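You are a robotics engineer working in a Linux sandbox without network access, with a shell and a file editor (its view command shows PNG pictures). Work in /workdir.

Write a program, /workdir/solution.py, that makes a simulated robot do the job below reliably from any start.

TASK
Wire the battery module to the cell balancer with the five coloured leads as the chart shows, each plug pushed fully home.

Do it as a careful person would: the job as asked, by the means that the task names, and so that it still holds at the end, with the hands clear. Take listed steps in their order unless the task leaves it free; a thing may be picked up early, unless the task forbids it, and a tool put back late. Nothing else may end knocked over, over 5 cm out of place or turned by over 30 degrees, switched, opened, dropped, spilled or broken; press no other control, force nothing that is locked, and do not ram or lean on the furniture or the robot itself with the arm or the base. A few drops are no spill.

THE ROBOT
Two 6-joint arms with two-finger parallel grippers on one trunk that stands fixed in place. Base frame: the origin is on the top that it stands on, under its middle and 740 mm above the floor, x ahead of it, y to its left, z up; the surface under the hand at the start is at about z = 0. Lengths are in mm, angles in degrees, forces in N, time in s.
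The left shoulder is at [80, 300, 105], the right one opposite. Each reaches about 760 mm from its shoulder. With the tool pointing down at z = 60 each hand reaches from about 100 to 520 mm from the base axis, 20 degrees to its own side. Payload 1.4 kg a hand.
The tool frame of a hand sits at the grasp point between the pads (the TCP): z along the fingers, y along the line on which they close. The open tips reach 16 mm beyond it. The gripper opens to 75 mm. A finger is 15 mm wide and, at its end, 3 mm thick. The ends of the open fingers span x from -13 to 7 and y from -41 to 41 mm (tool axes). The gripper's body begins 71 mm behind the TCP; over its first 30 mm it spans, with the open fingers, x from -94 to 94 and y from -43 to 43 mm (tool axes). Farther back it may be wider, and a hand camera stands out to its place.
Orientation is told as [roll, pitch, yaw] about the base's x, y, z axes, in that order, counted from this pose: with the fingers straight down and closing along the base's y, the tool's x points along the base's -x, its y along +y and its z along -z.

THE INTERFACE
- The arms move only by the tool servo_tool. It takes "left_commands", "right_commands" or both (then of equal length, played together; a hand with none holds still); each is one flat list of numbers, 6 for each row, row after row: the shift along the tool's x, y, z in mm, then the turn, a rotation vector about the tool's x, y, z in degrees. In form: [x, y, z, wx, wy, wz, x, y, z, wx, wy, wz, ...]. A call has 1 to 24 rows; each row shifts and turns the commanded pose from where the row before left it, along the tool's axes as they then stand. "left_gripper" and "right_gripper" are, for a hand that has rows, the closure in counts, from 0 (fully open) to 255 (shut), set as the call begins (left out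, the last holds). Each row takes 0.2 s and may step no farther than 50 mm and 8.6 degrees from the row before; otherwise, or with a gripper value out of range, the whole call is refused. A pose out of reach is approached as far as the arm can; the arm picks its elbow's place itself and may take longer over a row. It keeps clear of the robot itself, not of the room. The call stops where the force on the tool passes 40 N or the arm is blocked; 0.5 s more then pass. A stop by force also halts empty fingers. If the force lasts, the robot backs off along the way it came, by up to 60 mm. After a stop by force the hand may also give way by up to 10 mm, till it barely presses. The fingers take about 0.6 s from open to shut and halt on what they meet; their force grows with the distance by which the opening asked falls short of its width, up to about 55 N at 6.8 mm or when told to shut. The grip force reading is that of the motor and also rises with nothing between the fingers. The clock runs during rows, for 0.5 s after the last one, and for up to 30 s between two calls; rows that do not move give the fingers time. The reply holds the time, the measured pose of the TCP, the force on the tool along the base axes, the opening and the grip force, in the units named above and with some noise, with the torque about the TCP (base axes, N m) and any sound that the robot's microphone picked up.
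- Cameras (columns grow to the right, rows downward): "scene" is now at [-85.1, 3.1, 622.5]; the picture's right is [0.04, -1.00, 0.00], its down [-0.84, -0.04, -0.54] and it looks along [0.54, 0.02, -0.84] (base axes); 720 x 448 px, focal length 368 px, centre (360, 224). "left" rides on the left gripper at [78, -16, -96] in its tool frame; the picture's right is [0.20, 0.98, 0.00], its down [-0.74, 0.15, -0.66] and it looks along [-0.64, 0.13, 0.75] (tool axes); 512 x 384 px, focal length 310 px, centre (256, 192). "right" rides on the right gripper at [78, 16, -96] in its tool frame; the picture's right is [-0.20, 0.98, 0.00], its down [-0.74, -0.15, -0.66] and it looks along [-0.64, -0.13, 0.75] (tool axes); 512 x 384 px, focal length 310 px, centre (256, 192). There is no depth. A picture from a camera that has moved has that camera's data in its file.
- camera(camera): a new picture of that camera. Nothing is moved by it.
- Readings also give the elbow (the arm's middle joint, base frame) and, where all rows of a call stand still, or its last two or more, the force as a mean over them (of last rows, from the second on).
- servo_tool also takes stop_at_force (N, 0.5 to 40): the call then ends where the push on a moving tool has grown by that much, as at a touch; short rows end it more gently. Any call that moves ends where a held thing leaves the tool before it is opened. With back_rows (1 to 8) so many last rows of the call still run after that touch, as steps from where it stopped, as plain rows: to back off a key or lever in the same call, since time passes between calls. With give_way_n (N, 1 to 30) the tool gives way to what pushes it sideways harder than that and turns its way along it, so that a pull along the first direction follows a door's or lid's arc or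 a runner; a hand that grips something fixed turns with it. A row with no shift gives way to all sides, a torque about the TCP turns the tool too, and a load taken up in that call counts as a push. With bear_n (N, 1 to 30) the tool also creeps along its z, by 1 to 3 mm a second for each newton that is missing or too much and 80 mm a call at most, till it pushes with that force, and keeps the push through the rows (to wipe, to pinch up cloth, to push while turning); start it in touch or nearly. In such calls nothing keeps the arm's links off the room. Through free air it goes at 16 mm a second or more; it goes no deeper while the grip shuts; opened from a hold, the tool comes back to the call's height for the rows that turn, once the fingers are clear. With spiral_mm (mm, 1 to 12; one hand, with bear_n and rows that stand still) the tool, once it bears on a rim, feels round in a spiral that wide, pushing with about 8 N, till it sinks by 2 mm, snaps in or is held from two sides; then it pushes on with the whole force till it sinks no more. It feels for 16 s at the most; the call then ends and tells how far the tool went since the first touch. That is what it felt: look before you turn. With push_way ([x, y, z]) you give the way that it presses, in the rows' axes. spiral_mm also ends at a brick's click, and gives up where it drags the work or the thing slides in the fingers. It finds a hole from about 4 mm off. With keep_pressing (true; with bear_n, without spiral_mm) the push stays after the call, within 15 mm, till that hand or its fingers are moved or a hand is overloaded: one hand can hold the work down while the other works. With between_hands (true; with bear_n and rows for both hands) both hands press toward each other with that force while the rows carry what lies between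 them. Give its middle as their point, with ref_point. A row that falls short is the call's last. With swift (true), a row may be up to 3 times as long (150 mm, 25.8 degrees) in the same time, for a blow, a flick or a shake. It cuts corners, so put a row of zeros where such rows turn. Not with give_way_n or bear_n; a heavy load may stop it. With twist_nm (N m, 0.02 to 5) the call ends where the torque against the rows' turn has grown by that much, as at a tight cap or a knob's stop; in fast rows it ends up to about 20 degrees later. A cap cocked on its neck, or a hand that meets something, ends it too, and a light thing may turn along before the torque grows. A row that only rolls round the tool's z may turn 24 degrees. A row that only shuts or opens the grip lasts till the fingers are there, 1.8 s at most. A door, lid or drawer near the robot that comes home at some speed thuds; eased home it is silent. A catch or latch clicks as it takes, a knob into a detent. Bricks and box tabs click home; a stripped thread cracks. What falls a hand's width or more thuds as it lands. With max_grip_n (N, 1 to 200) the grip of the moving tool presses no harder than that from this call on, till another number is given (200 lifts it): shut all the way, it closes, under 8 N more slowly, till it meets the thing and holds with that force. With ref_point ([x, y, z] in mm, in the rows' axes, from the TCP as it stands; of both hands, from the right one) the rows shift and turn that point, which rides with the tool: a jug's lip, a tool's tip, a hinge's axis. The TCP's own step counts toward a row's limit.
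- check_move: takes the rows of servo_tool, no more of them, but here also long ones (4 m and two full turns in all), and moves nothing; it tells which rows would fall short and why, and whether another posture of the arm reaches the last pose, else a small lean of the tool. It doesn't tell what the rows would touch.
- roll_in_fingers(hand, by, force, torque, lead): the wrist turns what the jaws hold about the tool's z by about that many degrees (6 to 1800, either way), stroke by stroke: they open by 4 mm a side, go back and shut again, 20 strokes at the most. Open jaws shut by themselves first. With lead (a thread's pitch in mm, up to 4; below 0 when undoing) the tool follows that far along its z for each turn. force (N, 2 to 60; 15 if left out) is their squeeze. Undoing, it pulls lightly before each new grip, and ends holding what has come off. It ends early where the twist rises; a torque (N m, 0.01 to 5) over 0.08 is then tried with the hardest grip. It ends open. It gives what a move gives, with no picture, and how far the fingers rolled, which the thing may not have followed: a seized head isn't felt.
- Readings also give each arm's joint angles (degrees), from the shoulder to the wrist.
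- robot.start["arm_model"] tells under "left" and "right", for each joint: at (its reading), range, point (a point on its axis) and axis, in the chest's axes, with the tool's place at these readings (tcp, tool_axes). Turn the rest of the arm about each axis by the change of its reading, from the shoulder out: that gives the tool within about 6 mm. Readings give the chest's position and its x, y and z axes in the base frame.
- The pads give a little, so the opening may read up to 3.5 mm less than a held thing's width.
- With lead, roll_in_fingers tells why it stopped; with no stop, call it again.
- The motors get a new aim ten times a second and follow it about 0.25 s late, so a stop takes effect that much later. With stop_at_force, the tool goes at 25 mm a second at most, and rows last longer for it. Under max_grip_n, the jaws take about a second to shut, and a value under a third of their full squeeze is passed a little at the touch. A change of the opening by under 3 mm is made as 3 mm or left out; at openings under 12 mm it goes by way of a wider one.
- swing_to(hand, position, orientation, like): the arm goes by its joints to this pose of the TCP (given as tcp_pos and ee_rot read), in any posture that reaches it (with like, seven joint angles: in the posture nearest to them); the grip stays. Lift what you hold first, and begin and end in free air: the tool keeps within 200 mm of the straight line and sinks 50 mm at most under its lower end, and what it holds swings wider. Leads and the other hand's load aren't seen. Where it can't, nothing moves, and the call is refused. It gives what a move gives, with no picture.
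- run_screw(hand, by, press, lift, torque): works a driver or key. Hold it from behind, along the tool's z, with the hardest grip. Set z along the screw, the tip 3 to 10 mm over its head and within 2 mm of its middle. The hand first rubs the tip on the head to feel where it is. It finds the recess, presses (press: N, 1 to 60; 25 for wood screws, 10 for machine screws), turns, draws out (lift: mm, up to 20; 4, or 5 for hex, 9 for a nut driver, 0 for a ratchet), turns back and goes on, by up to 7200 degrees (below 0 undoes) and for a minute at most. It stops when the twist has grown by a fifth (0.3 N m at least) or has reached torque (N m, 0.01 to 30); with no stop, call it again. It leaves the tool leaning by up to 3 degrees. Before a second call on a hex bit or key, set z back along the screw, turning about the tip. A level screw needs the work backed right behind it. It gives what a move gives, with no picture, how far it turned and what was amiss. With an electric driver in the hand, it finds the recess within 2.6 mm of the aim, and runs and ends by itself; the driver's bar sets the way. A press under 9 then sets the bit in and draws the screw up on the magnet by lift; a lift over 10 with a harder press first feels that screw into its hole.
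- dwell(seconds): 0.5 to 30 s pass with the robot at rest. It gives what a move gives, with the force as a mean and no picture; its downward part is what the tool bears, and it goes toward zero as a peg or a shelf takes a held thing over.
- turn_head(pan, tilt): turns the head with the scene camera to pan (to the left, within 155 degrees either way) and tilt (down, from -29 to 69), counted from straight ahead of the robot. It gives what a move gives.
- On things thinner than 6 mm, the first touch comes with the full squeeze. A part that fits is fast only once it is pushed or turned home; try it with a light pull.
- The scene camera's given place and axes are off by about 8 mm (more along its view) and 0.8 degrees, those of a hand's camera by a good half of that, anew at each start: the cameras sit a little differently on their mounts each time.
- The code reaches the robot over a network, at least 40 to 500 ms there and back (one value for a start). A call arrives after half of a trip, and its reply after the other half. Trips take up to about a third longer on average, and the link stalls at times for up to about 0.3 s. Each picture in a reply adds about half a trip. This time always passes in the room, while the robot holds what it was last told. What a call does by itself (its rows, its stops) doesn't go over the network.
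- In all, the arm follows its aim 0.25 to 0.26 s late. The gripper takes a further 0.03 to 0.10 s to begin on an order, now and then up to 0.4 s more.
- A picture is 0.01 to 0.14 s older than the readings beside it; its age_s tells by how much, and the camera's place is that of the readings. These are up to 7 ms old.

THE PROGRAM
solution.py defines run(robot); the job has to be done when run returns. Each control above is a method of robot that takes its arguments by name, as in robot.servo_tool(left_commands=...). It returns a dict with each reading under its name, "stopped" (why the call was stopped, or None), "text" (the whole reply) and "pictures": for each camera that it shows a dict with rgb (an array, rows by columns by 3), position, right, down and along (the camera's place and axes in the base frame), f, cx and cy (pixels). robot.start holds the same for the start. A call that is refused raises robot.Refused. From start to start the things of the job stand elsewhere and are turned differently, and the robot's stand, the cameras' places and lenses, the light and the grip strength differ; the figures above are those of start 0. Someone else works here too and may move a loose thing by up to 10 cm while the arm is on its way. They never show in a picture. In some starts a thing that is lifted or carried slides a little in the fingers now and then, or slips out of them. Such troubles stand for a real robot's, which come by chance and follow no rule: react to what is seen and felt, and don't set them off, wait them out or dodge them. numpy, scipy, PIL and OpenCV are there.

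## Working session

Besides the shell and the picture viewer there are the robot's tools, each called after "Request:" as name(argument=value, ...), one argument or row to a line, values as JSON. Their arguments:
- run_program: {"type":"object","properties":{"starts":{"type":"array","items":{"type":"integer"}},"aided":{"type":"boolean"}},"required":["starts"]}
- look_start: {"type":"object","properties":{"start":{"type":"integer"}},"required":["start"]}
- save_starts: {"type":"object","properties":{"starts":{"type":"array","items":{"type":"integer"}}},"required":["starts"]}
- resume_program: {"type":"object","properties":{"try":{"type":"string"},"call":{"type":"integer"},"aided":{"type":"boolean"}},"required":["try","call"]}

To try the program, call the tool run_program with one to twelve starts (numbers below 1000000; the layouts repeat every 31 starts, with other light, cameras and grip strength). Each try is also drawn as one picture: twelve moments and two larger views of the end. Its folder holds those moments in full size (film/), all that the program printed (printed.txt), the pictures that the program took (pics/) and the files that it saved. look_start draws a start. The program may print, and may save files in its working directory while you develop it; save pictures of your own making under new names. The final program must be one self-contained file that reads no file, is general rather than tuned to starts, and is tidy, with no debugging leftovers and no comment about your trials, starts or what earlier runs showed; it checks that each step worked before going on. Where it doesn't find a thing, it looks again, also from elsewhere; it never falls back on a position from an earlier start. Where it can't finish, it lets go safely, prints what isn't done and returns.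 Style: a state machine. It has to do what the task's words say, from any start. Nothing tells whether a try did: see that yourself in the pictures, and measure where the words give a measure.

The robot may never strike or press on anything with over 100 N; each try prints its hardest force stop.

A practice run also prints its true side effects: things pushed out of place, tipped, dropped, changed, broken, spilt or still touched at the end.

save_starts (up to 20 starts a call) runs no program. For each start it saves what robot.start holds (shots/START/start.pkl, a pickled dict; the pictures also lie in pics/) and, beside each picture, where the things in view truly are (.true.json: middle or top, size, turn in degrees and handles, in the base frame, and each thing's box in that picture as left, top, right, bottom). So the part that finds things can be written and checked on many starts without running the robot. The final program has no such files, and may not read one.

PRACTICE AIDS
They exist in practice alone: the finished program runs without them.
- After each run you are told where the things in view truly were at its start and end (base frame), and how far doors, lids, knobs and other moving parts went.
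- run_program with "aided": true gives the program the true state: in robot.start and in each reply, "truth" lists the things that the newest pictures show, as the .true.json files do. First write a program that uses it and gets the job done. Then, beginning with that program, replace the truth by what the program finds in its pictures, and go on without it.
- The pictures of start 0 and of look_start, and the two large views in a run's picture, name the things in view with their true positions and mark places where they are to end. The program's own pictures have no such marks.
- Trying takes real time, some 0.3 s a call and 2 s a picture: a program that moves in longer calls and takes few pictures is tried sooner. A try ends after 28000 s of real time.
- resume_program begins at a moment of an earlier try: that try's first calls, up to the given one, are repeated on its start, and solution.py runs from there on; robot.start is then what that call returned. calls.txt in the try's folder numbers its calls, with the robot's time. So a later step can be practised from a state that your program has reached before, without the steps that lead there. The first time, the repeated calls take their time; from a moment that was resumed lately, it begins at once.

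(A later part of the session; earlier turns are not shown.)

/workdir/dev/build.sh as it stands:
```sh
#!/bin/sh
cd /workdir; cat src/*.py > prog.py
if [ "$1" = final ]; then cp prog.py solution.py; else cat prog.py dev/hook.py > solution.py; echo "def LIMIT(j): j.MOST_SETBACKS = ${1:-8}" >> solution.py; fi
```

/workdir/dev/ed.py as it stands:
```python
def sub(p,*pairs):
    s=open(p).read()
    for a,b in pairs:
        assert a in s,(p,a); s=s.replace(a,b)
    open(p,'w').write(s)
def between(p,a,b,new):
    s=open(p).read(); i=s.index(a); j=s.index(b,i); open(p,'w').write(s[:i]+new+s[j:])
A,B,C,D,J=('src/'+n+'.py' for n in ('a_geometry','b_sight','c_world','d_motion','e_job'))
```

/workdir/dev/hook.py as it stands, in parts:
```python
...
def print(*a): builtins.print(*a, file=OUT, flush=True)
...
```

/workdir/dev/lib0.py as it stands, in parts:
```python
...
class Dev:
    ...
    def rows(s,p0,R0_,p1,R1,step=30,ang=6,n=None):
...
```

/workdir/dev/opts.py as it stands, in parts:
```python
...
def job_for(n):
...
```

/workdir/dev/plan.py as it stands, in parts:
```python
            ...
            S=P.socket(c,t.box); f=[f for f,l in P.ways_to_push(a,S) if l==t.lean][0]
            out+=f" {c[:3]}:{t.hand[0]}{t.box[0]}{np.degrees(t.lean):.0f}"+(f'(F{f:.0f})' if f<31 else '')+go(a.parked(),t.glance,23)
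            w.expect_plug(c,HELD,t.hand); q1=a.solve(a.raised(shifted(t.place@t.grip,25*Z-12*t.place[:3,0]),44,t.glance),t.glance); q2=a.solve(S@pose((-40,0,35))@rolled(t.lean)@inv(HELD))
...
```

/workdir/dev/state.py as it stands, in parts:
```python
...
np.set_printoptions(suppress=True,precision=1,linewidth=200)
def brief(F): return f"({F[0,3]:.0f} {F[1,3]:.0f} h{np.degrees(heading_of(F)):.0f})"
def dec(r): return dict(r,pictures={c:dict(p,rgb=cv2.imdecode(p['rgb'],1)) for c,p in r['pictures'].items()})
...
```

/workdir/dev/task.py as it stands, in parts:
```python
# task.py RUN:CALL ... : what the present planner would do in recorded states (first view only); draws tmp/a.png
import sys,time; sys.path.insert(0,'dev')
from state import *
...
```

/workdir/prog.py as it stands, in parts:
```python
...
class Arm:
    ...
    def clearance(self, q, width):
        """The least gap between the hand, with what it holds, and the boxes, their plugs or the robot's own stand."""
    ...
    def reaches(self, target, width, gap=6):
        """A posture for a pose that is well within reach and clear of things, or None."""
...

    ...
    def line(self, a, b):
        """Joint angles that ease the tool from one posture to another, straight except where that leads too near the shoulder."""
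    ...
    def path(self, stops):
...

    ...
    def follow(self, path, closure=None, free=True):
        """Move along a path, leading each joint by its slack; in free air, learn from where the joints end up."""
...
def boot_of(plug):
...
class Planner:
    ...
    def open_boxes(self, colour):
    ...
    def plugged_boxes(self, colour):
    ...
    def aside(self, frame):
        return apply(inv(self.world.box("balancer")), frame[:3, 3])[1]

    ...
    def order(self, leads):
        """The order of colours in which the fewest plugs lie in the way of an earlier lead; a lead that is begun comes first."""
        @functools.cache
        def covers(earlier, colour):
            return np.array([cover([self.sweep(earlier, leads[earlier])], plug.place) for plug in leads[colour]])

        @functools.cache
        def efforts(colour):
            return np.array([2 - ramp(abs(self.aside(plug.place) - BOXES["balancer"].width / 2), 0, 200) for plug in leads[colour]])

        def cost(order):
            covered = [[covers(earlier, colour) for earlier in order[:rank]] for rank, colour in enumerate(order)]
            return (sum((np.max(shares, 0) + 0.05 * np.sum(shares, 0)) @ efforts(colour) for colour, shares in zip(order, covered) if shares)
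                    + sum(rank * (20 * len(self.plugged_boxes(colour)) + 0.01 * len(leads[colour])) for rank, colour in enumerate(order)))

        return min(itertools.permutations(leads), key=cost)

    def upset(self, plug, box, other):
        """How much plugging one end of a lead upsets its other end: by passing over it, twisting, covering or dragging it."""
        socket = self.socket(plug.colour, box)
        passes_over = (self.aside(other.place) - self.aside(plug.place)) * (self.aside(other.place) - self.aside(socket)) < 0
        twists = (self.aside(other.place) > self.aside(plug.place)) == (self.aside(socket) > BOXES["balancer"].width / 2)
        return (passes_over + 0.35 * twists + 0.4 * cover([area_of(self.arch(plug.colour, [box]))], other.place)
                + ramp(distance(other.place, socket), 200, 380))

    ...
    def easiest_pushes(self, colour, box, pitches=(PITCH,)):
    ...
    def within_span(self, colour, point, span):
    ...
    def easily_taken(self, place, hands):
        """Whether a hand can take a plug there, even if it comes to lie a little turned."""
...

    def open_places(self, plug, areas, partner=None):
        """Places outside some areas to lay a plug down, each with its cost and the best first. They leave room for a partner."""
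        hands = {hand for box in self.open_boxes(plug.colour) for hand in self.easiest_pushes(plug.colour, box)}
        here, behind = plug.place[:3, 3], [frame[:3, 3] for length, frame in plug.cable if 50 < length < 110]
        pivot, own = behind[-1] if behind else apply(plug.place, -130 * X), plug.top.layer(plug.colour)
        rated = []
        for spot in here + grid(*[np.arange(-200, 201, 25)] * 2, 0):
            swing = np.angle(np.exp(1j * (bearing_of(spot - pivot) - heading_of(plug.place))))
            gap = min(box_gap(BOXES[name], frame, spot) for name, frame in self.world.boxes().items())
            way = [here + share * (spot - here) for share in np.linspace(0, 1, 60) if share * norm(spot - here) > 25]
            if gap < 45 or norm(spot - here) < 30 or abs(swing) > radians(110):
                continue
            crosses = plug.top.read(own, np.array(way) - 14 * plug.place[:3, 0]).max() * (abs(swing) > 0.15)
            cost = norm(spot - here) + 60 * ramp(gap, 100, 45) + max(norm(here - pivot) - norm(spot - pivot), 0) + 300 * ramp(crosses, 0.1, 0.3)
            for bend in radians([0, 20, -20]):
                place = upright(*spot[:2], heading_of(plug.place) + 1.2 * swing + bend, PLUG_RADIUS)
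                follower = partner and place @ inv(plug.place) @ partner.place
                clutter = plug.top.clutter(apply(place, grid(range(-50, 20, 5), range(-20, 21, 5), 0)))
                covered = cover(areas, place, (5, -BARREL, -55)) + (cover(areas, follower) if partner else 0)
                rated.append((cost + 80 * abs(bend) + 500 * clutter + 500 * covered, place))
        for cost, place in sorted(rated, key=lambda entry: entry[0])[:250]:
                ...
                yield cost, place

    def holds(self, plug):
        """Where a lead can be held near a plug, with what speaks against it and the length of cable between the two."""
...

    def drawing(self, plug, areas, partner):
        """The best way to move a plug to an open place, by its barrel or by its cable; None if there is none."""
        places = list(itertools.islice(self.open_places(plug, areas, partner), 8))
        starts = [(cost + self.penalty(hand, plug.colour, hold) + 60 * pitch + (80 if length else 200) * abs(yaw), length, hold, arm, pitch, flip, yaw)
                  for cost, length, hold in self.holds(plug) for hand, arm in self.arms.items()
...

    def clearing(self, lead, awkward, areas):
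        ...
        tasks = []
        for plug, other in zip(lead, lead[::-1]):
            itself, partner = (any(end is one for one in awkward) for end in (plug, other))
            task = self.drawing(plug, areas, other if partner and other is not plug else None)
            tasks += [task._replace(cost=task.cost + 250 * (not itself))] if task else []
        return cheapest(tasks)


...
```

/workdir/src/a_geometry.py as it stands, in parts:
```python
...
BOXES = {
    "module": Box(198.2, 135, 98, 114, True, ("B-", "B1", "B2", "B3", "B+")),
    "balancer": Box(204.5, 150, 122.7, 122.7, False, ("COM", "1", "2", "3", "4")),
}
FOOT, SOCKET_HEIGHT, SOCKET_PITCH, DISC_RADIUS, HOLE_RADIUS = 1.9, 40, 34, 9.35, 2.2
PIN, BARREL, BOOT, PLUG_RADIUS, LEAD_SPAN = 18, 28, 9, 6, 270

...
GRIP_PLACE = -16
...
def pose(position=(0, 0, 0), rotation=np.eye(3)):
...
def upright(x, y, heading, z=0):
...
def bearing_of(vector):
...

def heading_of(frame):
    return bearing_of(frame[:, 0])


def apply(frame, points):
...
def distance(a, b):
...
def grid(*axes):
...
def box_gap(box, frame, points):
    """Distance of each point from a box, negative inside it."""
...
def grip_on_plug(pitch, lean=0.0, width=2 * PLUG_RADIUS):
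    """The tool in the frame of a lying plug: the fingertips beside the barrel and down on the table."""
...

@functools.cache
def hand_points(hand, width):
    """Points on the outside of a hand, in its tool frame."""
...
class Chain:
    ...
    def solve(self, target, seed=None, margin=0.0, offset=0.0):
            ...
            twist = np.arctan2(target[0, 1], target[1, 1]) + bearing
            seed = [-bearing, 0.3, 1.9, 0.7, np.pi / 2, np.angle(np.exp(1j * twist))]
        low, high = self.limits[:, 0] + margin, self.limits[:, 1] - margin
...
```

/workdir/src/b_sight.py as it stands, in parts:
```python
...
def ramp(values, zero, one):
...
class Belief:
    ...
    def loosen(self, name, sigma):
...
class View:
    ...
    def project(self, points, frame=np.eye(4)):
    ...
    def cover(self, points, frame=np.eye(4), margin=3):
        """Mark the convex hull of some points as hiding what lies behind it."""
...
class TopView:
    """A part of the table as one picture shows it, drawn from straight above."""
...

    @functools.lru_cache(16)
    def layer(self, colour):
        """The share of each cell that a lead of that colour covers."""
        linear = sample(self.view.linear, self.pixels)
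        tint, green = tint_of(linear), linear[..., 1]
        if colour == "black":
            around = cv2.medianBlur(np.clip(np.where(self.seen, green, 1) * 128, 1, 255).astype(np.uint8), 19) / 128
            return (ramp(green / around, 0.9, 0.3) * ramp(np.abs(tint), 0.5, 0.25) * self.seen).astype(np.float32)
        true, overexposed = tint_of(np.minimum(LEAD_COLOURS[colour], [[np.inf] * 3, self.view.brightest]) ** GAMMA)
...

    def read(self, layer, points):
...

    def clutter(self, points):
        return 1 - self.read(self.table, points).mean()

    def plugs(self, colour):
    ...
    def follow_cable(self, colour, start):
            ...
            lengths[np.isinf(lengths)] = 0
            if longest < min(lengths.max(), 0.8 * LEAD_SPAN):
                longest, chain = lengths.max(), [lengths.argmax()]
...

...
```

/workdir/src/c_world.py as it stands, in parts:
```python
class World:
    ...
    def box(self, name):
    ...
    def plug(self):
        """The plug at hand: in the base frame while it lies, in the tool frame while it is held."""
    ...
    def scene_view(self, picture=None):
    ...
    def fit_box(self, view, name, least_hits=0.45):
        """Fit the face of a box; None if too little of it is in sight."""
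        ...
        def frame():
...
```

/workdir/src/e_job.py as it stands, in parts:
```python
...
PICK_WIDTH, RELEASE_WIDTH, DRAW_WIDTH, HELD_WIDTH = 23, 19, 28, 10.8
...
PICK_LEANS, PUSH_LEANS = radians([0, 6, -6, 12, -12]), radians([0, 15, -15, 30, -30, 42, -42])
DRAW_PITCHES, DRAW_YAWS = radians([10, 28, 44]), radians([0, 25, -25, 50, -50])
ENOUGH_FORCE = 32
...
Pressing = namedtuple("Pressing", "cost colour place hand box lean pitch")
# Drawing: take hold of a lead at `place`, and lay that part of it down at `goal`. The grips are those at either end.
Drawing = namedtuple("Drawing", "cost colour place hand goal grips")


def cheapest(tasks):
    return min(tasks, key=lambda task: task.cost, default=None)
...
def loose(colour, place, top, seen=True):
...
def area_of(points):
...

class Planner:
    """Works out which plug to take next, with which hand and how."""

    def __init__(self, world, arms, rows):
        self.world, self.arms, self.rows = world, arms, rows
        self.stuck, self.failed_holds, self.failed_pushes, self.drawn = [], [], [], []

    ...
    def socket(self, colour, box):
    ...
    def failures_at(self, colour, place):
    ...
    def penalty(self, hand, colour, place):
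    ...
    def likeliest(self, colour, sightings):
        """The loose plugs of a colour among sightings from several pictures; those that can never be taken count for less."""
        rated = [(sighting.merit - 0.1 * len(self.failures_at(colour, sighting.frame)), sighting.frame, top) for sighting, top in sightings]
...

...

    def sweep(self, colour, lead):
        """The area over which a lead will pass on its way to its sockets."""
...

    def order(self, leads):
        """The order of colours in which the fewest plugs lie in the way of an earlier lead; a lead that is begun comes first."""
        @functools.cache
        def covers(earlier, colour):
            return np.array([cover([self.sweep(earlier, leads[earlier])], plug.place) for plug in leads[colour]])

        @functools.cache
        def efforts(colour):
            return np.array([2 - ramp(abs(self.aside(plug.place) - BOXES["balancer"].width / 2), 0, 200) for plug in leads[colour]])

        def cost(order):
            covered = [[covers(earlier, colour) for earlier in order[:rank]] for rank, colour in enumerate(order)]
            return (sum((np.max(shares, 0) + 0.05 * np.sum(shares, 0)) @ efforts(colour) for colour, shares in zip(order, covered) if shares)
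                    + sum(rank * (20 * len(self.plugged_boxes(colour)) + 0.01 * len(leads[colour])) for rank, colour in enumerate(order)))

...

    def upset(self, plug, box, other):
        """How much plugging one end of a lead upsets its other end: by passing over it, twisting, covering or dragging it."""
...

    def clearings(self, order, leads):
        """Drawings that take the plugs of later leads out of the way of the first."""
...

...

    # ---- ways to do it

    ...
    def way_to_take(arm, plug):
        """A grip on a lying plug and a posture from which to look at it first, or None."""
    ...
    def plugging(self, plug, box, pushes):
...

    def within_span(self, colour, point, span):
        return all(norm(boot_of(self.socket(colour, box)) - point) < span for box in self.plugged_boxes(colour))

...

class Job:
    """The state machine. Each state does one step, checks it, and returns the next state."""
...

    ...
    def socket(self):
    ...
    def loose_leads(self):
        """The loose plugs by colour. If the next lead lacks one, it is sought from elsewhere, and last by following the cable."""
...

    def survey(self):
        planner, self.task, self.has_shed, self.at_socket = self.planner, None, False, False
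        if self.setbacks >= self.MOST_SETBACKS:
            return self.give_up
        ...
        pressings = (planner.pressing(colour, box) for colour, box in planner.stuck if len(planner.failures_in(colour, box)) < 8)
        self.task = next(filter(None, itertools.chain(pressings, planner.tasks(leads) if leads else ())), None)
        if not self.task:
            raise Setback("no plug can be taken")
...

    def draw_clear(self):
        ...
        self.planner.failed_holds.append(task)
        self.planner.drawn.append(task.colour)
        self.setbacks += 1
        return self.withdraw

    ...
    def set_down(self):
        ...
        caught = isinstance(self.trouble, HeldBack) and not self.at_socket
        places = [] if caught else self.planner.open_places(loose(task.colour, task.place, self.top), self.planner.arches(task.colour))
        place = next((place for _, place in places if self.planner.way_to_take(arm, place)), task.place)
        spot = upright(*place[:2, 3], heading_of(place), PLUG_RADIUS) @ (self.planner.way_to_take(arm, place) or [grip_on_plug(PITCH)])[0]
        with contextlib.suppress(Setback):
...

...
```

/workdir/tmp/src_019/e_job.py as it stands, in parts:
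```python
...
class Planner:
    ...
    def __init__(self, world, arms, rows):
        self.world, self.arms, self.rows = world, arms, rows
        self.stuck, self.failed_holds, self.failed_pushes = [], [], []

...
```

View /workdir/tmp/a.png

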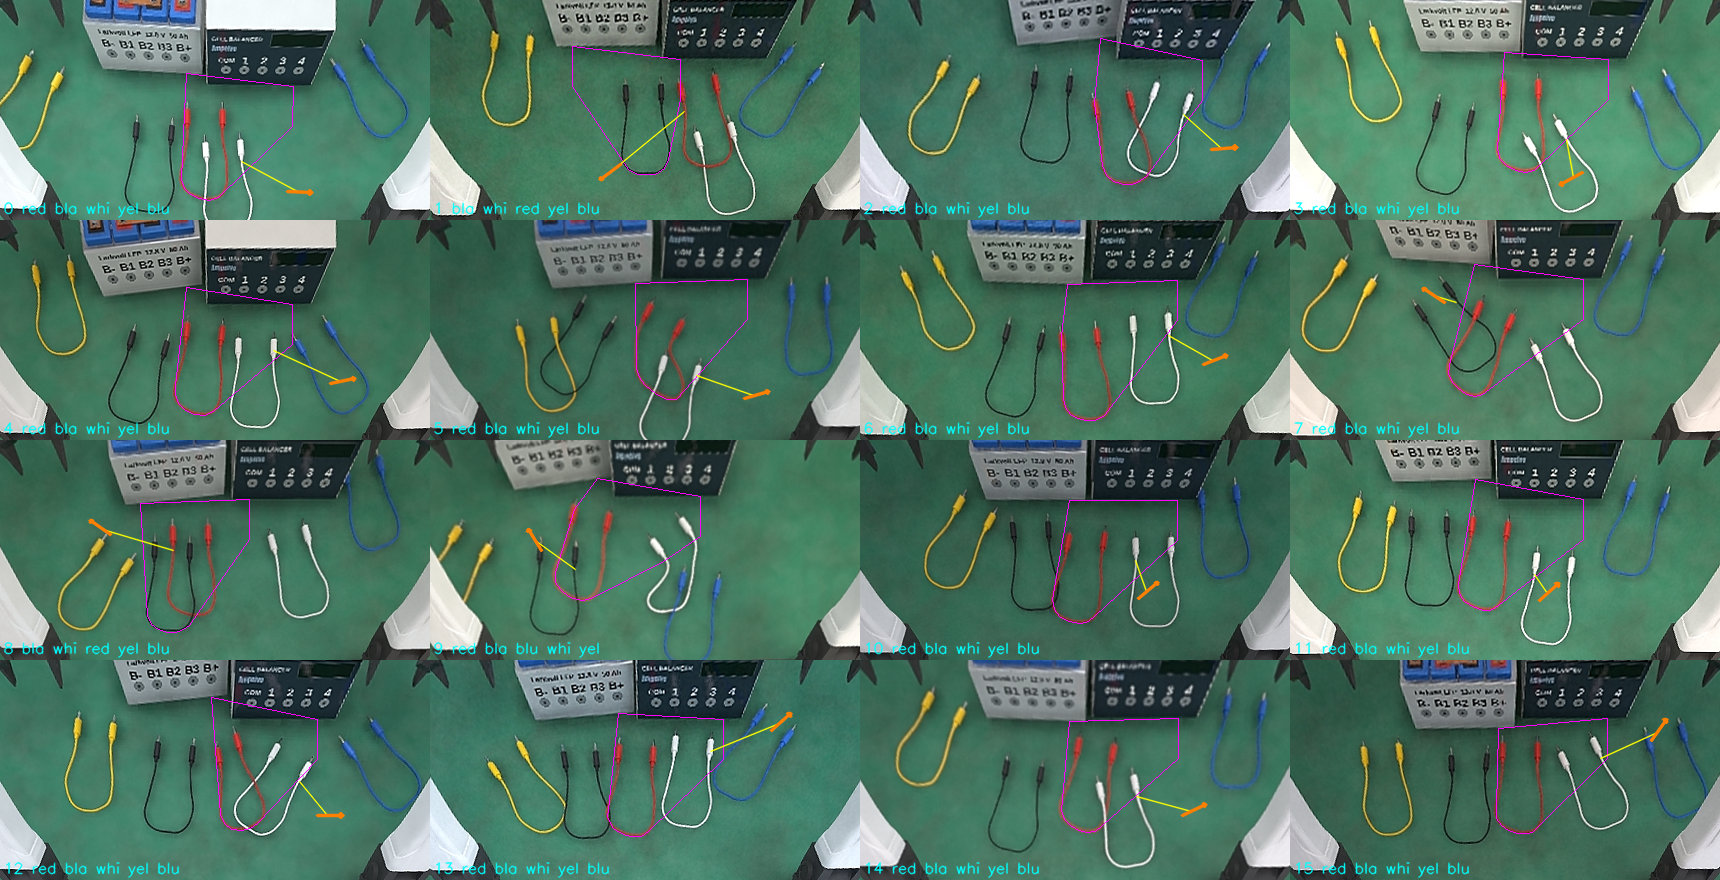

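```bash
cd /workdir && cat > tmp/e4.py <<'E'
import sys; sys.path.insert(0,'dev')
from ed import *
between(J,'''        @functools.cache
        def efforts(colour):''','''        return min(itertools.permutations(leads), key=cost)''','''        def in_the_way(colour, earlier):
            shares, others = [covers(other, colour) for other in earlier], [sides[other] for other in earlier]
            hemmed_in = min(others) < sides[colour] < max(others)
            return (np.max(shares, 0).sum() + 0.05 * np.sum(shares)) * (2 - ramp(abs(sides[colour]), 0, 200)) * (1 + 2 * hemmed_in)

        def cost(order):
            return sum(in_the_way(colour, order[:rank]) + 20 * rank * len(self.plugged_boxes(colour)) + 0.01 * rank * len(leads[colour])
                       for rank, colour in enumerate(order) if rank)

        sides = {colour: sum(self.aside(plug.place) / len(lead) for plug in lead) for colour, lead in leads.items()}
''')
sub(J,('''        return apply(inv(self.world.box("balancer")), frame[:3, 3])[1]''','''        """How far to the left of the middle between the boxes a thing lies."""
        return apply(inv(self.world.box("balancer")), frame[:3, 3])[1] - BOXES["balancer"].width / 2'''),
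('''(self.aside(socket) > BOXES["balancer"].width / 2)''','''(self.aside(socket) > 0)'''))
between(J,'''    def open_places(''','''    def holds(''','''    def open_places(self, plug, areas, other=None, other_follows=False):
        """Places outside some areas to lay a plug down, each with its cost and the best first.

        The plug swings about a point of its cable. It keeps off its lead's other end, and leaves room if that has to follow.
        """
        hands = {hand for box in self.open_boxes(plug.colour) for hand in self.easiest_pushes(plug.colour, box)}
        here, behind = plug.place[:3, 3], [frame[:3, 3] for length, frame in plug.cable if 50 < length < 110]
        pivot, boxes = behind[-1] if behind else apply(plug.place, -130 * X), self.world.boxes()
        other_leg = np.array([other.place[:3, 3]] + [frame[:3, 3] for length, frame in other.cable if length < 90] if other else [1e3 * Z])
        rated = []
        for spot in here + grid(*[np.arange(-200, 201, 25)] * 2, 0):
            swing = wrapped(bearing_of(spot - pivot) - heading_of(plug.place))
            gap = min(box_gap(BOXES[name], frame, spot) for name, frame in boxes.items())
            if gap < 45 or norm(spot - here) < 30 or abs(swing) > radians(110):
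                continue
            cost = (norm(spot - here) + max(norm(here - pivot) - norm(spot - pivot), 0) + 60 * ramp(gap, 100, 45)
                    + 300 * ramp(cdist(np.linspace(here, spot, 20)[5:], other_leg).min(), 25, 12))
            for bend in radians([0, 20, -20]):
                place = upright(*spot[:2], heading_of(plug.place) + 1.2 * swing + bend, PLUG_RADIUS)
                askew = abs(wrapped(heading_of(place) - heading_of(boxes["balancer"])))
                clutter = plug.top.clutter(apply(place, grid(range(-50, 20, 5), range(-20, 21, 5), 0)))
                crowded = ramp(cdist(apply(place, np.outer((PIN, -BARREL), X)), other_leg).min(), 45, 20)
                covered = cover(areas, place, (5, -BARREL, -55)) + (other_follows and cover(areas, place @ inv(plug.place) @ other.place))
                rated.append((cost + 80 * abs(bend) + 50 * max(askew - 0.8, 0) + 500 * (clutter + covered) + 200 * crowded, place))
        for cost, place in sorted(rated, key=lambda entry: entry[0])[:250]:
            if self.within_span(plug.colour, boot_of(place), LEAD_SPAN - 40) and self.easily_taken(place, hands):
                yield cost, place

''')
sub(J,('''    def drawing(self, plug, areas, partner):
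        """The best way to move a plug to an open place, by its barrel or by its cable; None if there is none."""
        places = list(itertools.islice(self.open_places(plug, areas, partner), 8))
''','''    def drawing(self, plug, places):
        """The best way to move a plug to one of the places, by its barrel or by its cable; None if there is none."""
'''),
('''        for plug, other in zip(lead, lead[::-1]):
            itself, partner = (any(end is one for one in awkward) for end in (plug, other))
            task = self.drawing(plug, areas, other if partner and other is not plug else None)
            tasks += [task._replace(cost=task.cost + 250 * (not itself))] if task else []
''','''        for plug, other in itertools.zip_longest(lead, lead[::-1] * (len(lead) > 1)):
            itself, other_follows = (any(end is one for one in awkward) for end in (plug, other))
            task = self.drawing(plug, list(itertools.islice(self.open_places(plug, areas, other, other_follows), 8)))
            tasks += [task._replace(cost=task.cost + 150 * (not itself))] if task else []
'''))
sub(A,('''def heading_of(frame):''','''def wrapped(angle):
    return (angle + np.pi) % (2 * np.pi) - np.pi


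def heading_of(frame):'''),('np.angle(np.exp(1j * twist))','wrapped(twist)'))
E
python3 tmp/e4.py; sh dev/build.sh 16; python3 dev/first.py 1 3 8 10 11 $(seq 16 30)
```

```text
1 bla red whi yel blu | red whi whi | ('Draw', 'red', 'l', 276, '(318 -80 h7)', '(266 -82 h-13)') 5.3s
3 red bla whi yel blu | whi whi | ('Draw', 'whi', 'r', 235, '(260 -122 h30)', '(218 -226 h-50)') 7.2s
8 red bla whi yel blu | bla whi whi | ('Draw', 'bla', 'l', 262, '(312 50 h0)', '(200 -84 h-78)') 5.3s
10 red bla whi yel blu | whi whi | ('Draw', 'whi', 'r', 176, '(303 -191 h-1)', '(306 -300 h-27)') 6.3s
11 red whi bla yel blu | whi bla | ('Draw', 'whi', 'r', 246, '(271 -59 h-11)', '(339 -231 h-59)') 5.7s
16 bla whi red yel blu | red red | ('Draw', 'red', 'r', 303, '(322 70 h8)', '(209 188 h89)') 5.2s
17 red bla whi yel blu | whi whi | ('Draw', 'whi', 'r', 166, '(308 -204 h12)', '(365 -300 h-37)') 5.4s
18 red bla whi yel blu | whi whi | ('Draw', 'whi', 'r', 246, '(314 4 h-8)', '(338 -166 h-69)') 5.2s
19 red bla whi yel blu | whi whi | ('Draw', 'whi', 'r', 160, '(278 -174 h-23)', '(217 -232 h-57)') 5.9s
20 red bla whi yel blu | whi whi | ('Draw', 'whi', 'r', 150, '(269 -160 h-16)', '(238 -239 h-67)') 6.2s
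21 red bla whi yel blu | whi whi | ('Draw', 'whi', 'r', 345, '(300 -201 h-4)', '(208 -204 h-37)') 8.7s
22 red bla whi yel blu | whi whi | ('Draw', 'whi', 'r', 156, '(286 -199 h10)', '(276 -289 h-52)') 7.0s
23 red bla whi yel blu | whi whi | ('Draw', 'whi', 'r', 179, '(312 -160 h-27)', '(346 -299 h-53)') 6.0s
24 red bla whi yel blu | whi whi | ('Draw', 'whi', 'r', 130, '(270 -170 h-23)', '(224 -237 h-41)') 5.9s
25 red bla whi yel blu | whi whi | ('Draw', 'whi', 'r', 143, '(286 -122 h0)', '(263 -215 h-26)') 5.6s
26 red bla yel whi blu | bla bla whi | ('Draw', 'bla', 'l', 226, '(312 111 h-15)', '(318 194 h52)') 5.6s
27 red bla whi yel blu | whi blu | ('Draw', 'whi', 'r', 281, '(266 -98 h-30)', '(302 -211 h-61)') 5.8s
28 red bla whi yel blu | whi whi | ('Draw', 'whi', 'r', 317, '(300 -271 h30)', '(169 -153 h107)') 7.0s
29 red whi yel bla blu | whi whi bla | ('Draw', 'whi', 'l', 238, '(246 -2 h-31)', '(199 -184 h-88)') 5.6s
30 red bla whi yel blu | whi whi | ('Draw', 'whi', 'r', 132, '(268 -163 h-23)', '(224 -229 h-46)') 6.0s
```

View /workdir/tmp/a.png

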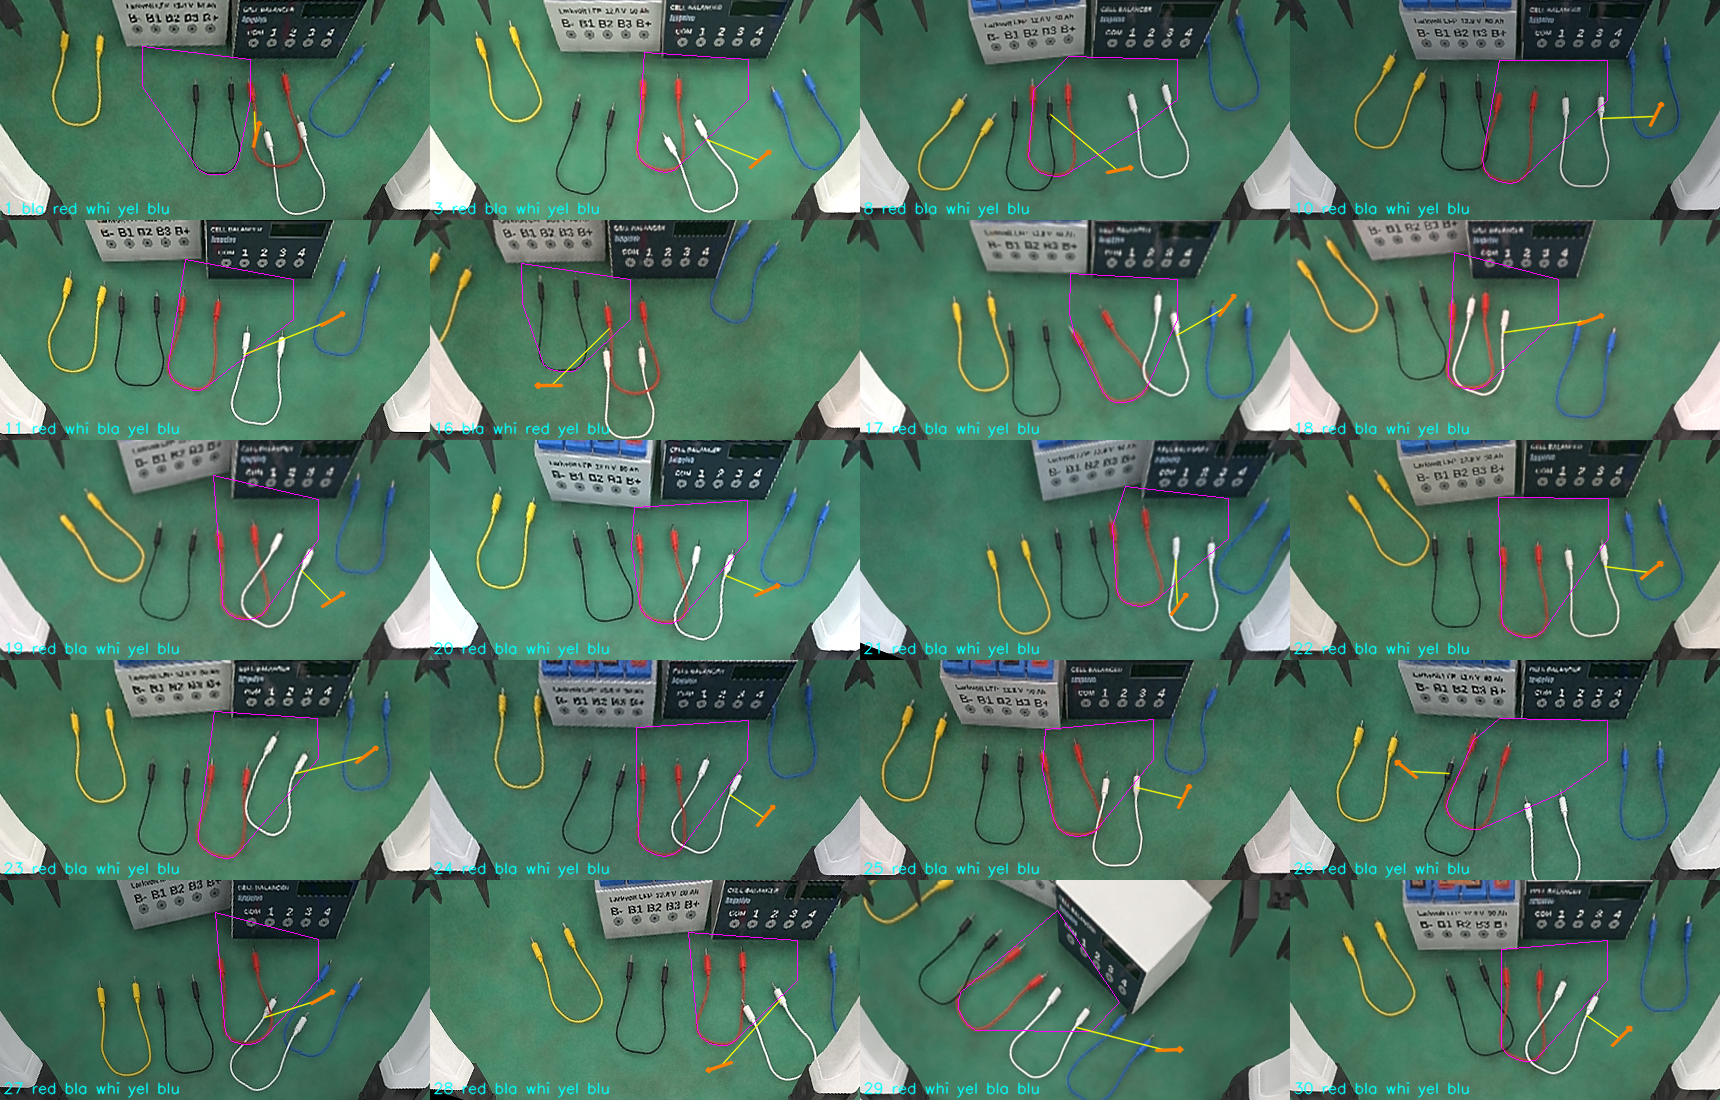

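```bash
cd /workdir && cp src/e_job.py tmp/e_job_staging.py && cat > tmp/e5.py <<'E'
import sys; sys.path.insert(0,'dev')
from ed import *
sub(A,('PIN, BARREL, BOOT, PLUG_RADIUS, LEAD_SPAN = 18, 28, 9, 6, 270','PIN, BARREL, BOOT, PLUG_RADIUS, CABLE, LEAD_SPAN = 18, 28, 9, 6, 300, 270'))
sub(B,('''    def clutter(self, points):
        return 1 - self.read(self.table, points).mean()
''','''    @functools.lru_cache(16)
    def free_for(self, colour):
        """The share of each cell that is bare table, or will be when the lead of that colour has been moved."""
        return np.maximum(self.table, cv2.dilate(ramp(self.layer(colour), 0.1, 0.3), np.ones((3, 3))))

    def clutter(self, points, moved=None):
        return 1 - self.read(self.free_for(moved) if moved else self.table, points).mean()
'''),('0.8 * LEAD_SPAN','0.7 * CABLE'))
sub(J,('''DRAW_PITCHES, DRAW_YAWS = radians([10, 28, 44]), radians([0, 25, -25, 50, -50])''','''DRAW_PITCHES, DRAW_YAWS = radians([10, 28, 44]), radians([0, 25, -25])'''),
('''# Drawing: take hold of a lead at `place`, and lay that part of it down at `goal`. The grips are those at either end.
Drawing = namedtuple("Drawing", "cost colour place hand goal grips")
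''','''# Drawing: take hold of a lead at `place`, and lay that part of it down at `goal`. The grips are those at either end.
Drawing = namedtuple("Drawing", "cost colour place hand goal grips")
# A way to shift a lead from a hold to a goal, with the places where its loose plugs will then lie.
Shift = namedtuple("Shift", "cost hold goal places by_barrel")
'''),
('''class Planner:''','''def trailed(plug, length, hold, goal):
    """Where a plug comes to lie when its cable is towed from a hold that far behind it."""
    start = barrel = apply(plug, -BARREL / 2 * X)
    reach = max(norm(start - hold), 0.88 * (length + BARREL / 2 + BOOT))
    for point in np.linspace(hold, goal, 10):
        barrel = point + (barrel - point) * min(1, reach / (norm(barrel - point) + 1e-6))
    turned = wrapped(bearing_of(barrel - goal) - heading_of(plug)) * ramp(norm(barrel - start), 0, 50)
    return upright(*barrel[:2], heading_of(plug) + turned, PLUG_RADIUS) @ pose(BARREL / 2 * X)


def with_other_end(lead):
    return itertools.zip_longest(lead, lead[::-1] if len(lead) > 1 else ())


class Planner:'''),
('self.stuck, self.failed_holds, self.failed_pushes, self.drawn = [], [], [], []','self.stuck, self.failed_holds, self.failed_pushes = [], [], []'),
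('''        self.planner.drawn.append(task.colour)
''',''))
between(J,'''    def sweep(self, colour, lead):''','''    def upset(''','''    def order(self, leads):
        """The order of colours in which the fewest leads get under an earlier one; a lead that is begun comes first."""
        @functools.cache
        def covers(earlier, colour):
            arch, lying = self.arch(earlier), [frame[:3, 3] for plug in leads[earlier] for _, frame in plug.cable]
            return [max((cover([area_of(area)], plug.place) for plug in leads[colour]), default=0) for area in (arch, arch + lying)]

        def cost(colour, earlier):
            fenced, brushed = np.transpose([covers(other, colour) for other in earlier])
            return fenced.max() + 0.1 * brushed.sum() + len(earlier) * (20 * len(self.plugged_boxes(colour)) + 0.01 * len(leads[colour]))

        return min(itertools.permutations(leads), key=lambda order: sum(cost(order[rank], order[:rank]) for rank in range(1, len(order))))

''')
between(J,'''    def clearings(self''','''    # ---- ways to do it''','''    def tasks(self, colour, lead):
        """What to do with a lead, the best first: draw it clear if an end of it lies badly, else plug an end in."""
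        boxes, arches = self.open_boxes(colour), self.arches(colour)
        pushes = {box: self.easiest_pushes(colour, box) for box in boxes}
        pluggings = [{box: task for box in boxes if (task := self.plugging(plug, box, pushes[box]))} for plug in lead]
        awkward = [not tasks or bool(self.failures_at(colour, plug.place)) or cover(arches, plug.place) > 0.75 for plug, tasks in zip(lead, pluggings)]
        if any(awkward):
            yield self.drawing(lead, awkward, {hand for box in boxes for hand in pushes[box]})
        rated = []
        for (plug, other), tasks, later in zip(with_other_end(lead), pluggings, pluggings[::-1]):
            for box, task in tasks.items():
                second = min((second.cost for name, second in later.items() if name != box), default=700)
                rated.append((task.cost + (second + 500 * self.upset(plug, box, other) if other else 0), task))
        yield min(rated, key=lambda entry: entry[0], default=(0, None))[1]

''')
between(J,'''    def within_span(''','''class Job:''','''    # ---- drawing a lead clear

    def within_span(self, colour, point, span):
        return all(norm(boot_of(self.socket(colour, box)) - point) < span for box in self.plugged_boxes(colour))

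    def easily_taken(self, place, hands):
        """Whether a hand can take a plug there, even if it comes to lie a little turned."""
        places = [place] + [place @ pose(-40 * X) @ upright(0, 0, angle) @ pose(30 * X) for angle in radians([15, -15])]
        return any(all(self.way_to_take(self.arms[hand], place) for place in places) for hand in hands)

    def drawbacks(self, plug):
        """A function that tells what speaks against a place for a plug."""
        arches, boxes, surroundings = self.arches(plug.colour), self.world.boxes(), grid(range(-50, 20, 5), range(-20, 21, 5), 0)

        def cost(place):
            gap = min(box_gap(BOXES[name], frame, place[:3, 3]) for name, frame in boxes.items())
            askew = abs(wrapped(heading_of(place) - heading_of(boxes["balancer"])))
            return (500 * cover(arches, place, (5, -BARREL, -55)) + 500 * plug.top.clutter(apply(place, surroundings), plug.colour)
                    + 150 * ramp(gap, 80, 20) + 80 * max(askew - 1, 0))
        return cost

    def effort_to_hold(self, plug, hold):
        crowd = plug.top.clutter(apply(hold, grid(range(-12, 13, 4), (-18, -14, -10, 10, 14, 18), 0)))
        return 400 * crowd + 800 * cover(self.arches(plug.colour), hold, (10, -10))

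    def swings(self, plug, other=None):
        """Ways to lay a plug elsewhere by its barrel. It swings about a point of its cable, and keeps off the lead's other end."""
        hold, here, drawbacks = plug.place @ pose(GRIP_PLACE * X), plug.place[:3, 3], self.drawbacks(plug)
        pivot = ([apply(plug.place, -130 * X)] + [frame[:3, 3] for length, frame in plug.cable if 50 < length < 110])[-1]
        other_leg = np.array([other.place[:3, 3]] + [frame[:3, 3] for length, frame in other.cable if length < 90] if other else [1e3 * Z])
        effort = self.effort_to_hold(plug, hold) + (drawbacks(other.place) if other else 0)
        for spot in here + grid(*[np.arange(-175, 176, 25)] * 2, 0):
            swing = wrapped(bearing_of(spot - pivot) - heading_of(plug.place))
            if norm(spot - here) > 30 and abs(swing) < radians(110) and self.within_span(plug.colour, spot, LEAD_SPAN - 20):
                cost = (effort + 0.5 * norm(spot - here) + max(norm(here - pivot) - norm(spot - pivot), 0)
                        + 400 * ramp(cdist(np.linspace(here, spot, 20)[5:], other_leg).min(), 25, 12))
                for bend in radians([0, 20, -20]):
                    place = upright(*spot[:2], heading_of(plug.place) + 1.2 * swing + bend, PLUG_RADIUS)
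                    crowded = ramp(cdist(apply(place, np.outer((PIN, -BARREL), X)), other_leg).min(), 45, 20)
                    yield Shift(cost + 80 * abs(bend) + 200 * crowded + drawbacks(place), hold, place @ pose(GRIP_PLACE * X),
                                [place] + ([other.place] if other else []), True)

    def tows(self, plug, other):
        """Ways to tow a lead by the cable behind a plug. The plugs trail after the hand, also from under other leads."""
        drawbacks = self.drawbacks(plug)
        for length, hold in plug.cable:
            effort, here = self.effort_to_hold(plug, hold), hold[:3, 3]
            ends = [(plug.place, length)] + ([(other.place, CABLE - length)] if other else [])
            for way, heading in itertools.product(range(50, 231, 30), radians(range(0, 360, 15))):
                spot = apply(upright(*here[:2], heading, PLUG_RADIUS), way * X)
                if (spot - here) @ (plug.place[:3, 3] - here) > 0.35 * way * norm(plug.place[:3, 3] - here):
                    continue
                places = [trailed(*end, here, spot) for end in ends]
                turned = wrapped(bearing_of(places[0][:3, 3] - spot) - bearing_of(plug.place[:3, 3] - here))
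                crowded = ramp(distance(*places), 35, 15) if other else 0
                cost = effort + 0.5 * way + 200 * crowded + 400 * plug.top.clutter(np.linspace(here, spot, 40)[8:])
                if self.within_span(plug.colour, spot, LEAD_SPAN - length):
                    yield Shift(cost + sum(map(drawbacks, places)), hold, upright(*spot[:2], heading_of(hold) + turned, PLUG_RADIUS), places, False)

    def ways_to_hold(self, colour, hold):
        """The hands and grips with which a lead can be taken hold of, each with its cost and posture, the best first."""
        ways = []
        for (hand, arm), pitch, flip, yaw in itertools.product(self.arms.items(), DRAW_PITCHES, (0, np.pi), DRAW_YAWS):
            grip = upright(0, 0, flip) @ pose(-GRIP_PLACE * X) @ grip_on_plug(pitch)
            q = arm.reaches(hold @ upright(0, 0, yaw) @ grip, DRAW_WIDTH, 10)
            ways += [] if q is None else [(self.penalty(hand, colour, hold) + 60 * pitch + 150 * abs(yaw), arm, grip, yaw, q)]
        return sorted(ways, key=lambda way: way[0])

    @staticmethod
    def drawings_for(colour, shift, ways_to_hold):
        for (cost, arm, grip, yaw, q), last_yaw in itertools.product(ways_to_hold, DRAW_YAWS[:1 if shift.by_barrel else 3]):
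            grips = [upright(0, 0, angle) @ grip for angle in (yaw, last_yaw)]
            end = arm.reaches(shift.goal @ grips[1], DRAW_WIDTH, 10)
            if end is not None and np.abs(end - q).max() < radians(150) and all(arm.clearance(step, DRAW_WIDTH) > 8 for step in arm.line(q, end)):
                yield Drawing(cost + 100 * abs(last_yaw), colour, shift.hold, arm.hand, shift.goal, grips)

    def drawing(self, lead, awkward, hands):
        """The best way to shift a lead so that its plugs can be taken by one of these hands; None if there is none."""
        @functools.cache
        def easily_taken(x, y, heading):
            return self.easily_taken(upright(15 * x, 15 * y, heading / 6, PLUG_RADIUS), hands)

        shifts, colour, holds, best = [], lead[0].colour, {}, Drawing(2500, *[None] * 5)
        for (plug, other), flags in zip(with_other_end(lead), (awkward, awkward[::-1])):
            for shift in itertools.chain(self.tows(plug, other), self.swings(plug, other) if plug.seen else ()):
                left_lying = [flag and distance(end.place, place) < 25 for flag, end, place in zip(flags, (plug, other), shift.places)]
                shifts.append(shift._replace(cost=shift.cost + 200 * sum(left_lying) + 400 * (sum(left_lying) == sum(flags))))
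        for shift in sorted(shifts, key=lambda shift: shift.cost)[:700]:
            if shift.cost > best.cost - 10:
                break
            if id(shift.hold) not in holds:
                holds[id(shift.hold)] = self.ways_to_hold(colour, shift.hold)
            cost = shift.cost + min((way[0] for way in holds[id(shift.hold)]), default=np.inf)
            for place in shift.places:
                cost += 300 * (cost < best.cost and not easily_taken(*np.round([*place[:2, 3] / 15, 6 * heading_of(place)])))
            task = next(self.drawings_for(colour, shift, holds[id(shift.hold)]), None) if cost < best.cost else None
            if task and task.cost + cost - holds[id(shift.hold)][0][0] < best.cost:
                best = task._replace(cost=task.cost + cost - holds[id(shift.hold)][0][0])
        return best if best.hand else None


''')
sub(J,('''        self.task = next(filter(None, itertools.chain(pressings, planner.tasks(leads) if leads else ())), None)
''','''        tasks = (task for colour in planner.order(leads) for task in planner.tasks(colour, leads[colour]))
        self.task = next(filter(None, itertools.chain(pressings, tasks)), None)
'''),
('''        places = [] if caught else self.planner.open_places(loose(task.colour, task.place, self.top), self.planner.arches(task.colour))
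        place = next((place for _, place in places if self.planner.way_to_take(arm, place)), task.place)
''','''        shifts = [] if caught else sorted(self.planner.swings(loose(task.colour, task.place, self.top)), key=lambda shift: shift.cost)
        place = next((shift.places[0] for shift in shifts[:200] if self.planner.easily_taken(shift.places[0], [arm.hand])), task.place)
'''),
('''    def survey(self):
''','''    def survey(self):
        """Choose the next task. Each lead is finished before the next is begun, so that it comes to lie on top."""
'''))
E
python3 tmp/e5.py; sh dev/build.sh 16; cat > dev/first.py <<'E'
# first.py N... : the drawings planned on saved start pictures, if the leads before are taken as plugged in (painted over) -> tmp/a.png
import sys,time; sys.path.insert(0,'.'); sys.path.insert(0,'dev')
from opts import *
def brief(F): return f"({F[0,3]:.0f} {F[1,3]:.0f} h{np.degrees(heading_of(F)):.0f})"
out=[]; seen=[]; d0=Planner.drawings_for
def d1(c,s,w):
    for t in d0(c,s,w): seen.append((t.goal,s)); yield t
Planner.drawings_for=staticmethod(d1)
for n in map(int,sys.argv[1:]):
    j=job_for(n); w=j.world; P=j.planner; w.cover_arm=lambda *a: None; v=w.scene_view(j.robot.start['pictures']['scene']); w.belief.loosen('module',(3,3,.02))
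    w.fit_box(v,'balancer'); w.fit_box(v,'module'); j.top=top=TopView(v,w.boxes(),(60,-560),(700,560)); j.views_of_table=lambda: [(top,.5)]
    leads=j.loose_leads(); order=P.order(leads); line=f'{n} '
    p=j.robot.start['pictures']['scene']; g=np.stack(np.meshgrid(np.linspace(430,-430,430),np.linspace(540,100,220),[0]),-1)[:,:,0][...,[1,0,2]]
    im=cv2.remap(np.ascontiguousarray(np.asarray(p['rgb'])[...,::-1]),v.project(g).astype(np.float32),None,cv2.INTER_CUBIC); px=lambda q: (int((430-q[1])/2),int((540-q[0])/2))
    for c in order:
        t0=time.time(); t=next(filter(None,P.tasks(c,leads[c])),None); line+=c[:3]+':'
        if isinstance(t,Drawing):
            s=next(s for G,s in seen if G is t.goal); line+=f"[{'swing' if s.by_barrel else 'tow'} {t.hand[0]} {t.cost:.0f} {time.time()-t0:.0f}s] "
            cv2.arrowedLine(im,px(t.place[:,3]),px(t.goal[:,3]),(0,255,255),1,cv2.LINE_AA,0,.06)
            for G in s.places: cv2.arrowedLine(im,px(apply(G,-37*X)),px(apply(G,18*X)),(0,128,255),2,cv2.LINE_AA)
            for a in P.arches(c): cv2.polylines(im,[np.array([px(q[0]) for q in a])],True,(255,0,255),1) if c not in('blue','yellow') else 0
        else: line+=(f'{t.hand[0]}{t.box[0]} ' if t else 'NONE ')
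        top.table=top.free_for(c); TopView.free_for.cache_clear()
        for b in BOXES: w.seated[b].add(P.rows[c])
    print(line); cv2.putText(im,f'{n} '+' '.join(c[:3] for c in order),(3,213),0,.5,(255,255,0),1,cv2.LINE_AA); out.append(im)
cols=4; out+=[0*out[0]]*(-len(out)%cols); cv2.imwrite(os.environ.get('PIC','tmp/a.png'),np.vstack([np.hstack(out[i:i+cols]) for i in range(0,len(out),cols)]))
E
sed -i 's/^import sys,time;/import sys,time,os;/' dev/first.py; export OMP_NUM_THREADS=1; (PIC=tmp/b.png python3 dev/first.py $(seq 16 30) > tmp/p2.txt 2>&1 &) ; python3 dev/first.py $(seq 0 15); sleep 15; cat tmp/p2.txt
```

```text
0 red:rm bla:lb whi:[tow r 375 11s] yel:lm blu:rb 
1 bla:lb red:[tow r 70 2s] yel:lm whi:[tow l 50 1s] blu:[tow r 69 4s] 
2 red:lm bla:lm whi:[tow l 104 1s] yel:lm blu:[tow r 68 3s] 
3 red:lm bla:rm whi:[tow r 80 6s] yel:lm blu:rb 
4 bla:[tow r 119 9s] whi:rb blu:rb red:[tow r 167 3s] yel:lm 
5 red:lm bla:lm whi:lb yel:lm blu:rb 
6 red:lm bla:rm whi:[tow l 237 15s] yel:lm blu:[tow r 36 1s] 
7 red:rm bla:rm whi:rb yel:lm blu:[tow r 81 4s] 
8 bla:lm whi:rb red:[tow r 170 7s] yel:lm blu:[tow r 63 1s] 
9 bla:lm whi:rb red:[tow r 106 2s] yel:lm blu:lb 
10 red:lm bla:rm whi:[tow l 74 4s] yel:lm blu:[tow r 61 2s] 
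11 red:rm bla:rm whi:[tow r 37 3s] yel:lm blu:rb 
12 red:lm bla:lm whi:[tow l 74 2s] yel:lm blu:rb 
13 red:lm bla:lb whi:[tow r 101 5s] yel:lm blu:[tow r 65 3s] 
14 red:rm bla:rm whi:[tow l 172 14s] yel:lm blu:rb 
15 red:lm bla:lm whi:[tow l 84 6s] yel:lm blu:rb 
16 red:rm bla:lm whi:lb yel:lm blu:[tow r 84 2s] 
17 red:rm bla:rm whi:[tow l 94 2s] yel:lm blu:rb 
18 red:rm bla:rm whi:[tow l 77 3s] yel:lm blu:rb 
19 red:lm bla:lb whi:[tow r 65 2s] yel:lm blu:[tow r 83 3s] 
20 red:rm bla:rm whi:[tow l 81 2s] yel:lm blu:rb 
21 red:lm bla:lm whi:[tow r 86 3s] yel:lm blu:rb 
22 red:lm bla:lm whi:[tow l 51 2s] yel:[tow l 85 5s] blu:rb 
23 red:lm bla:lm whi:[tow r 122 5s] yel:lm blu:[tow r 68 2s] 
24 red:lm bla:rm whi:[tow r 98 4s] yel:[tow l 83 3s] blu:[tow r 65 2s] 
25 red:rm bla:rm whi:[tow l 96 6s] yel:lm blu:[tow r 80 3s] 
26 red:rm bla:rm yel:lm whi:rb blu:rb 
27 red:lm bla:lm whi:rb yel:lm blu:[tow l 54 3s] 
28 red:rb bla:lm whi:[tow r 633 14s] yel:lm blu:rb 
29 red:lm bla:[tow l 434 14s] whi:[tow l 147 11s] yel:lm blu:[tow r 69 1s] 
30 red:lm bla:lm whi:[tow l 103 4s] yel:lm blu:rb 
```

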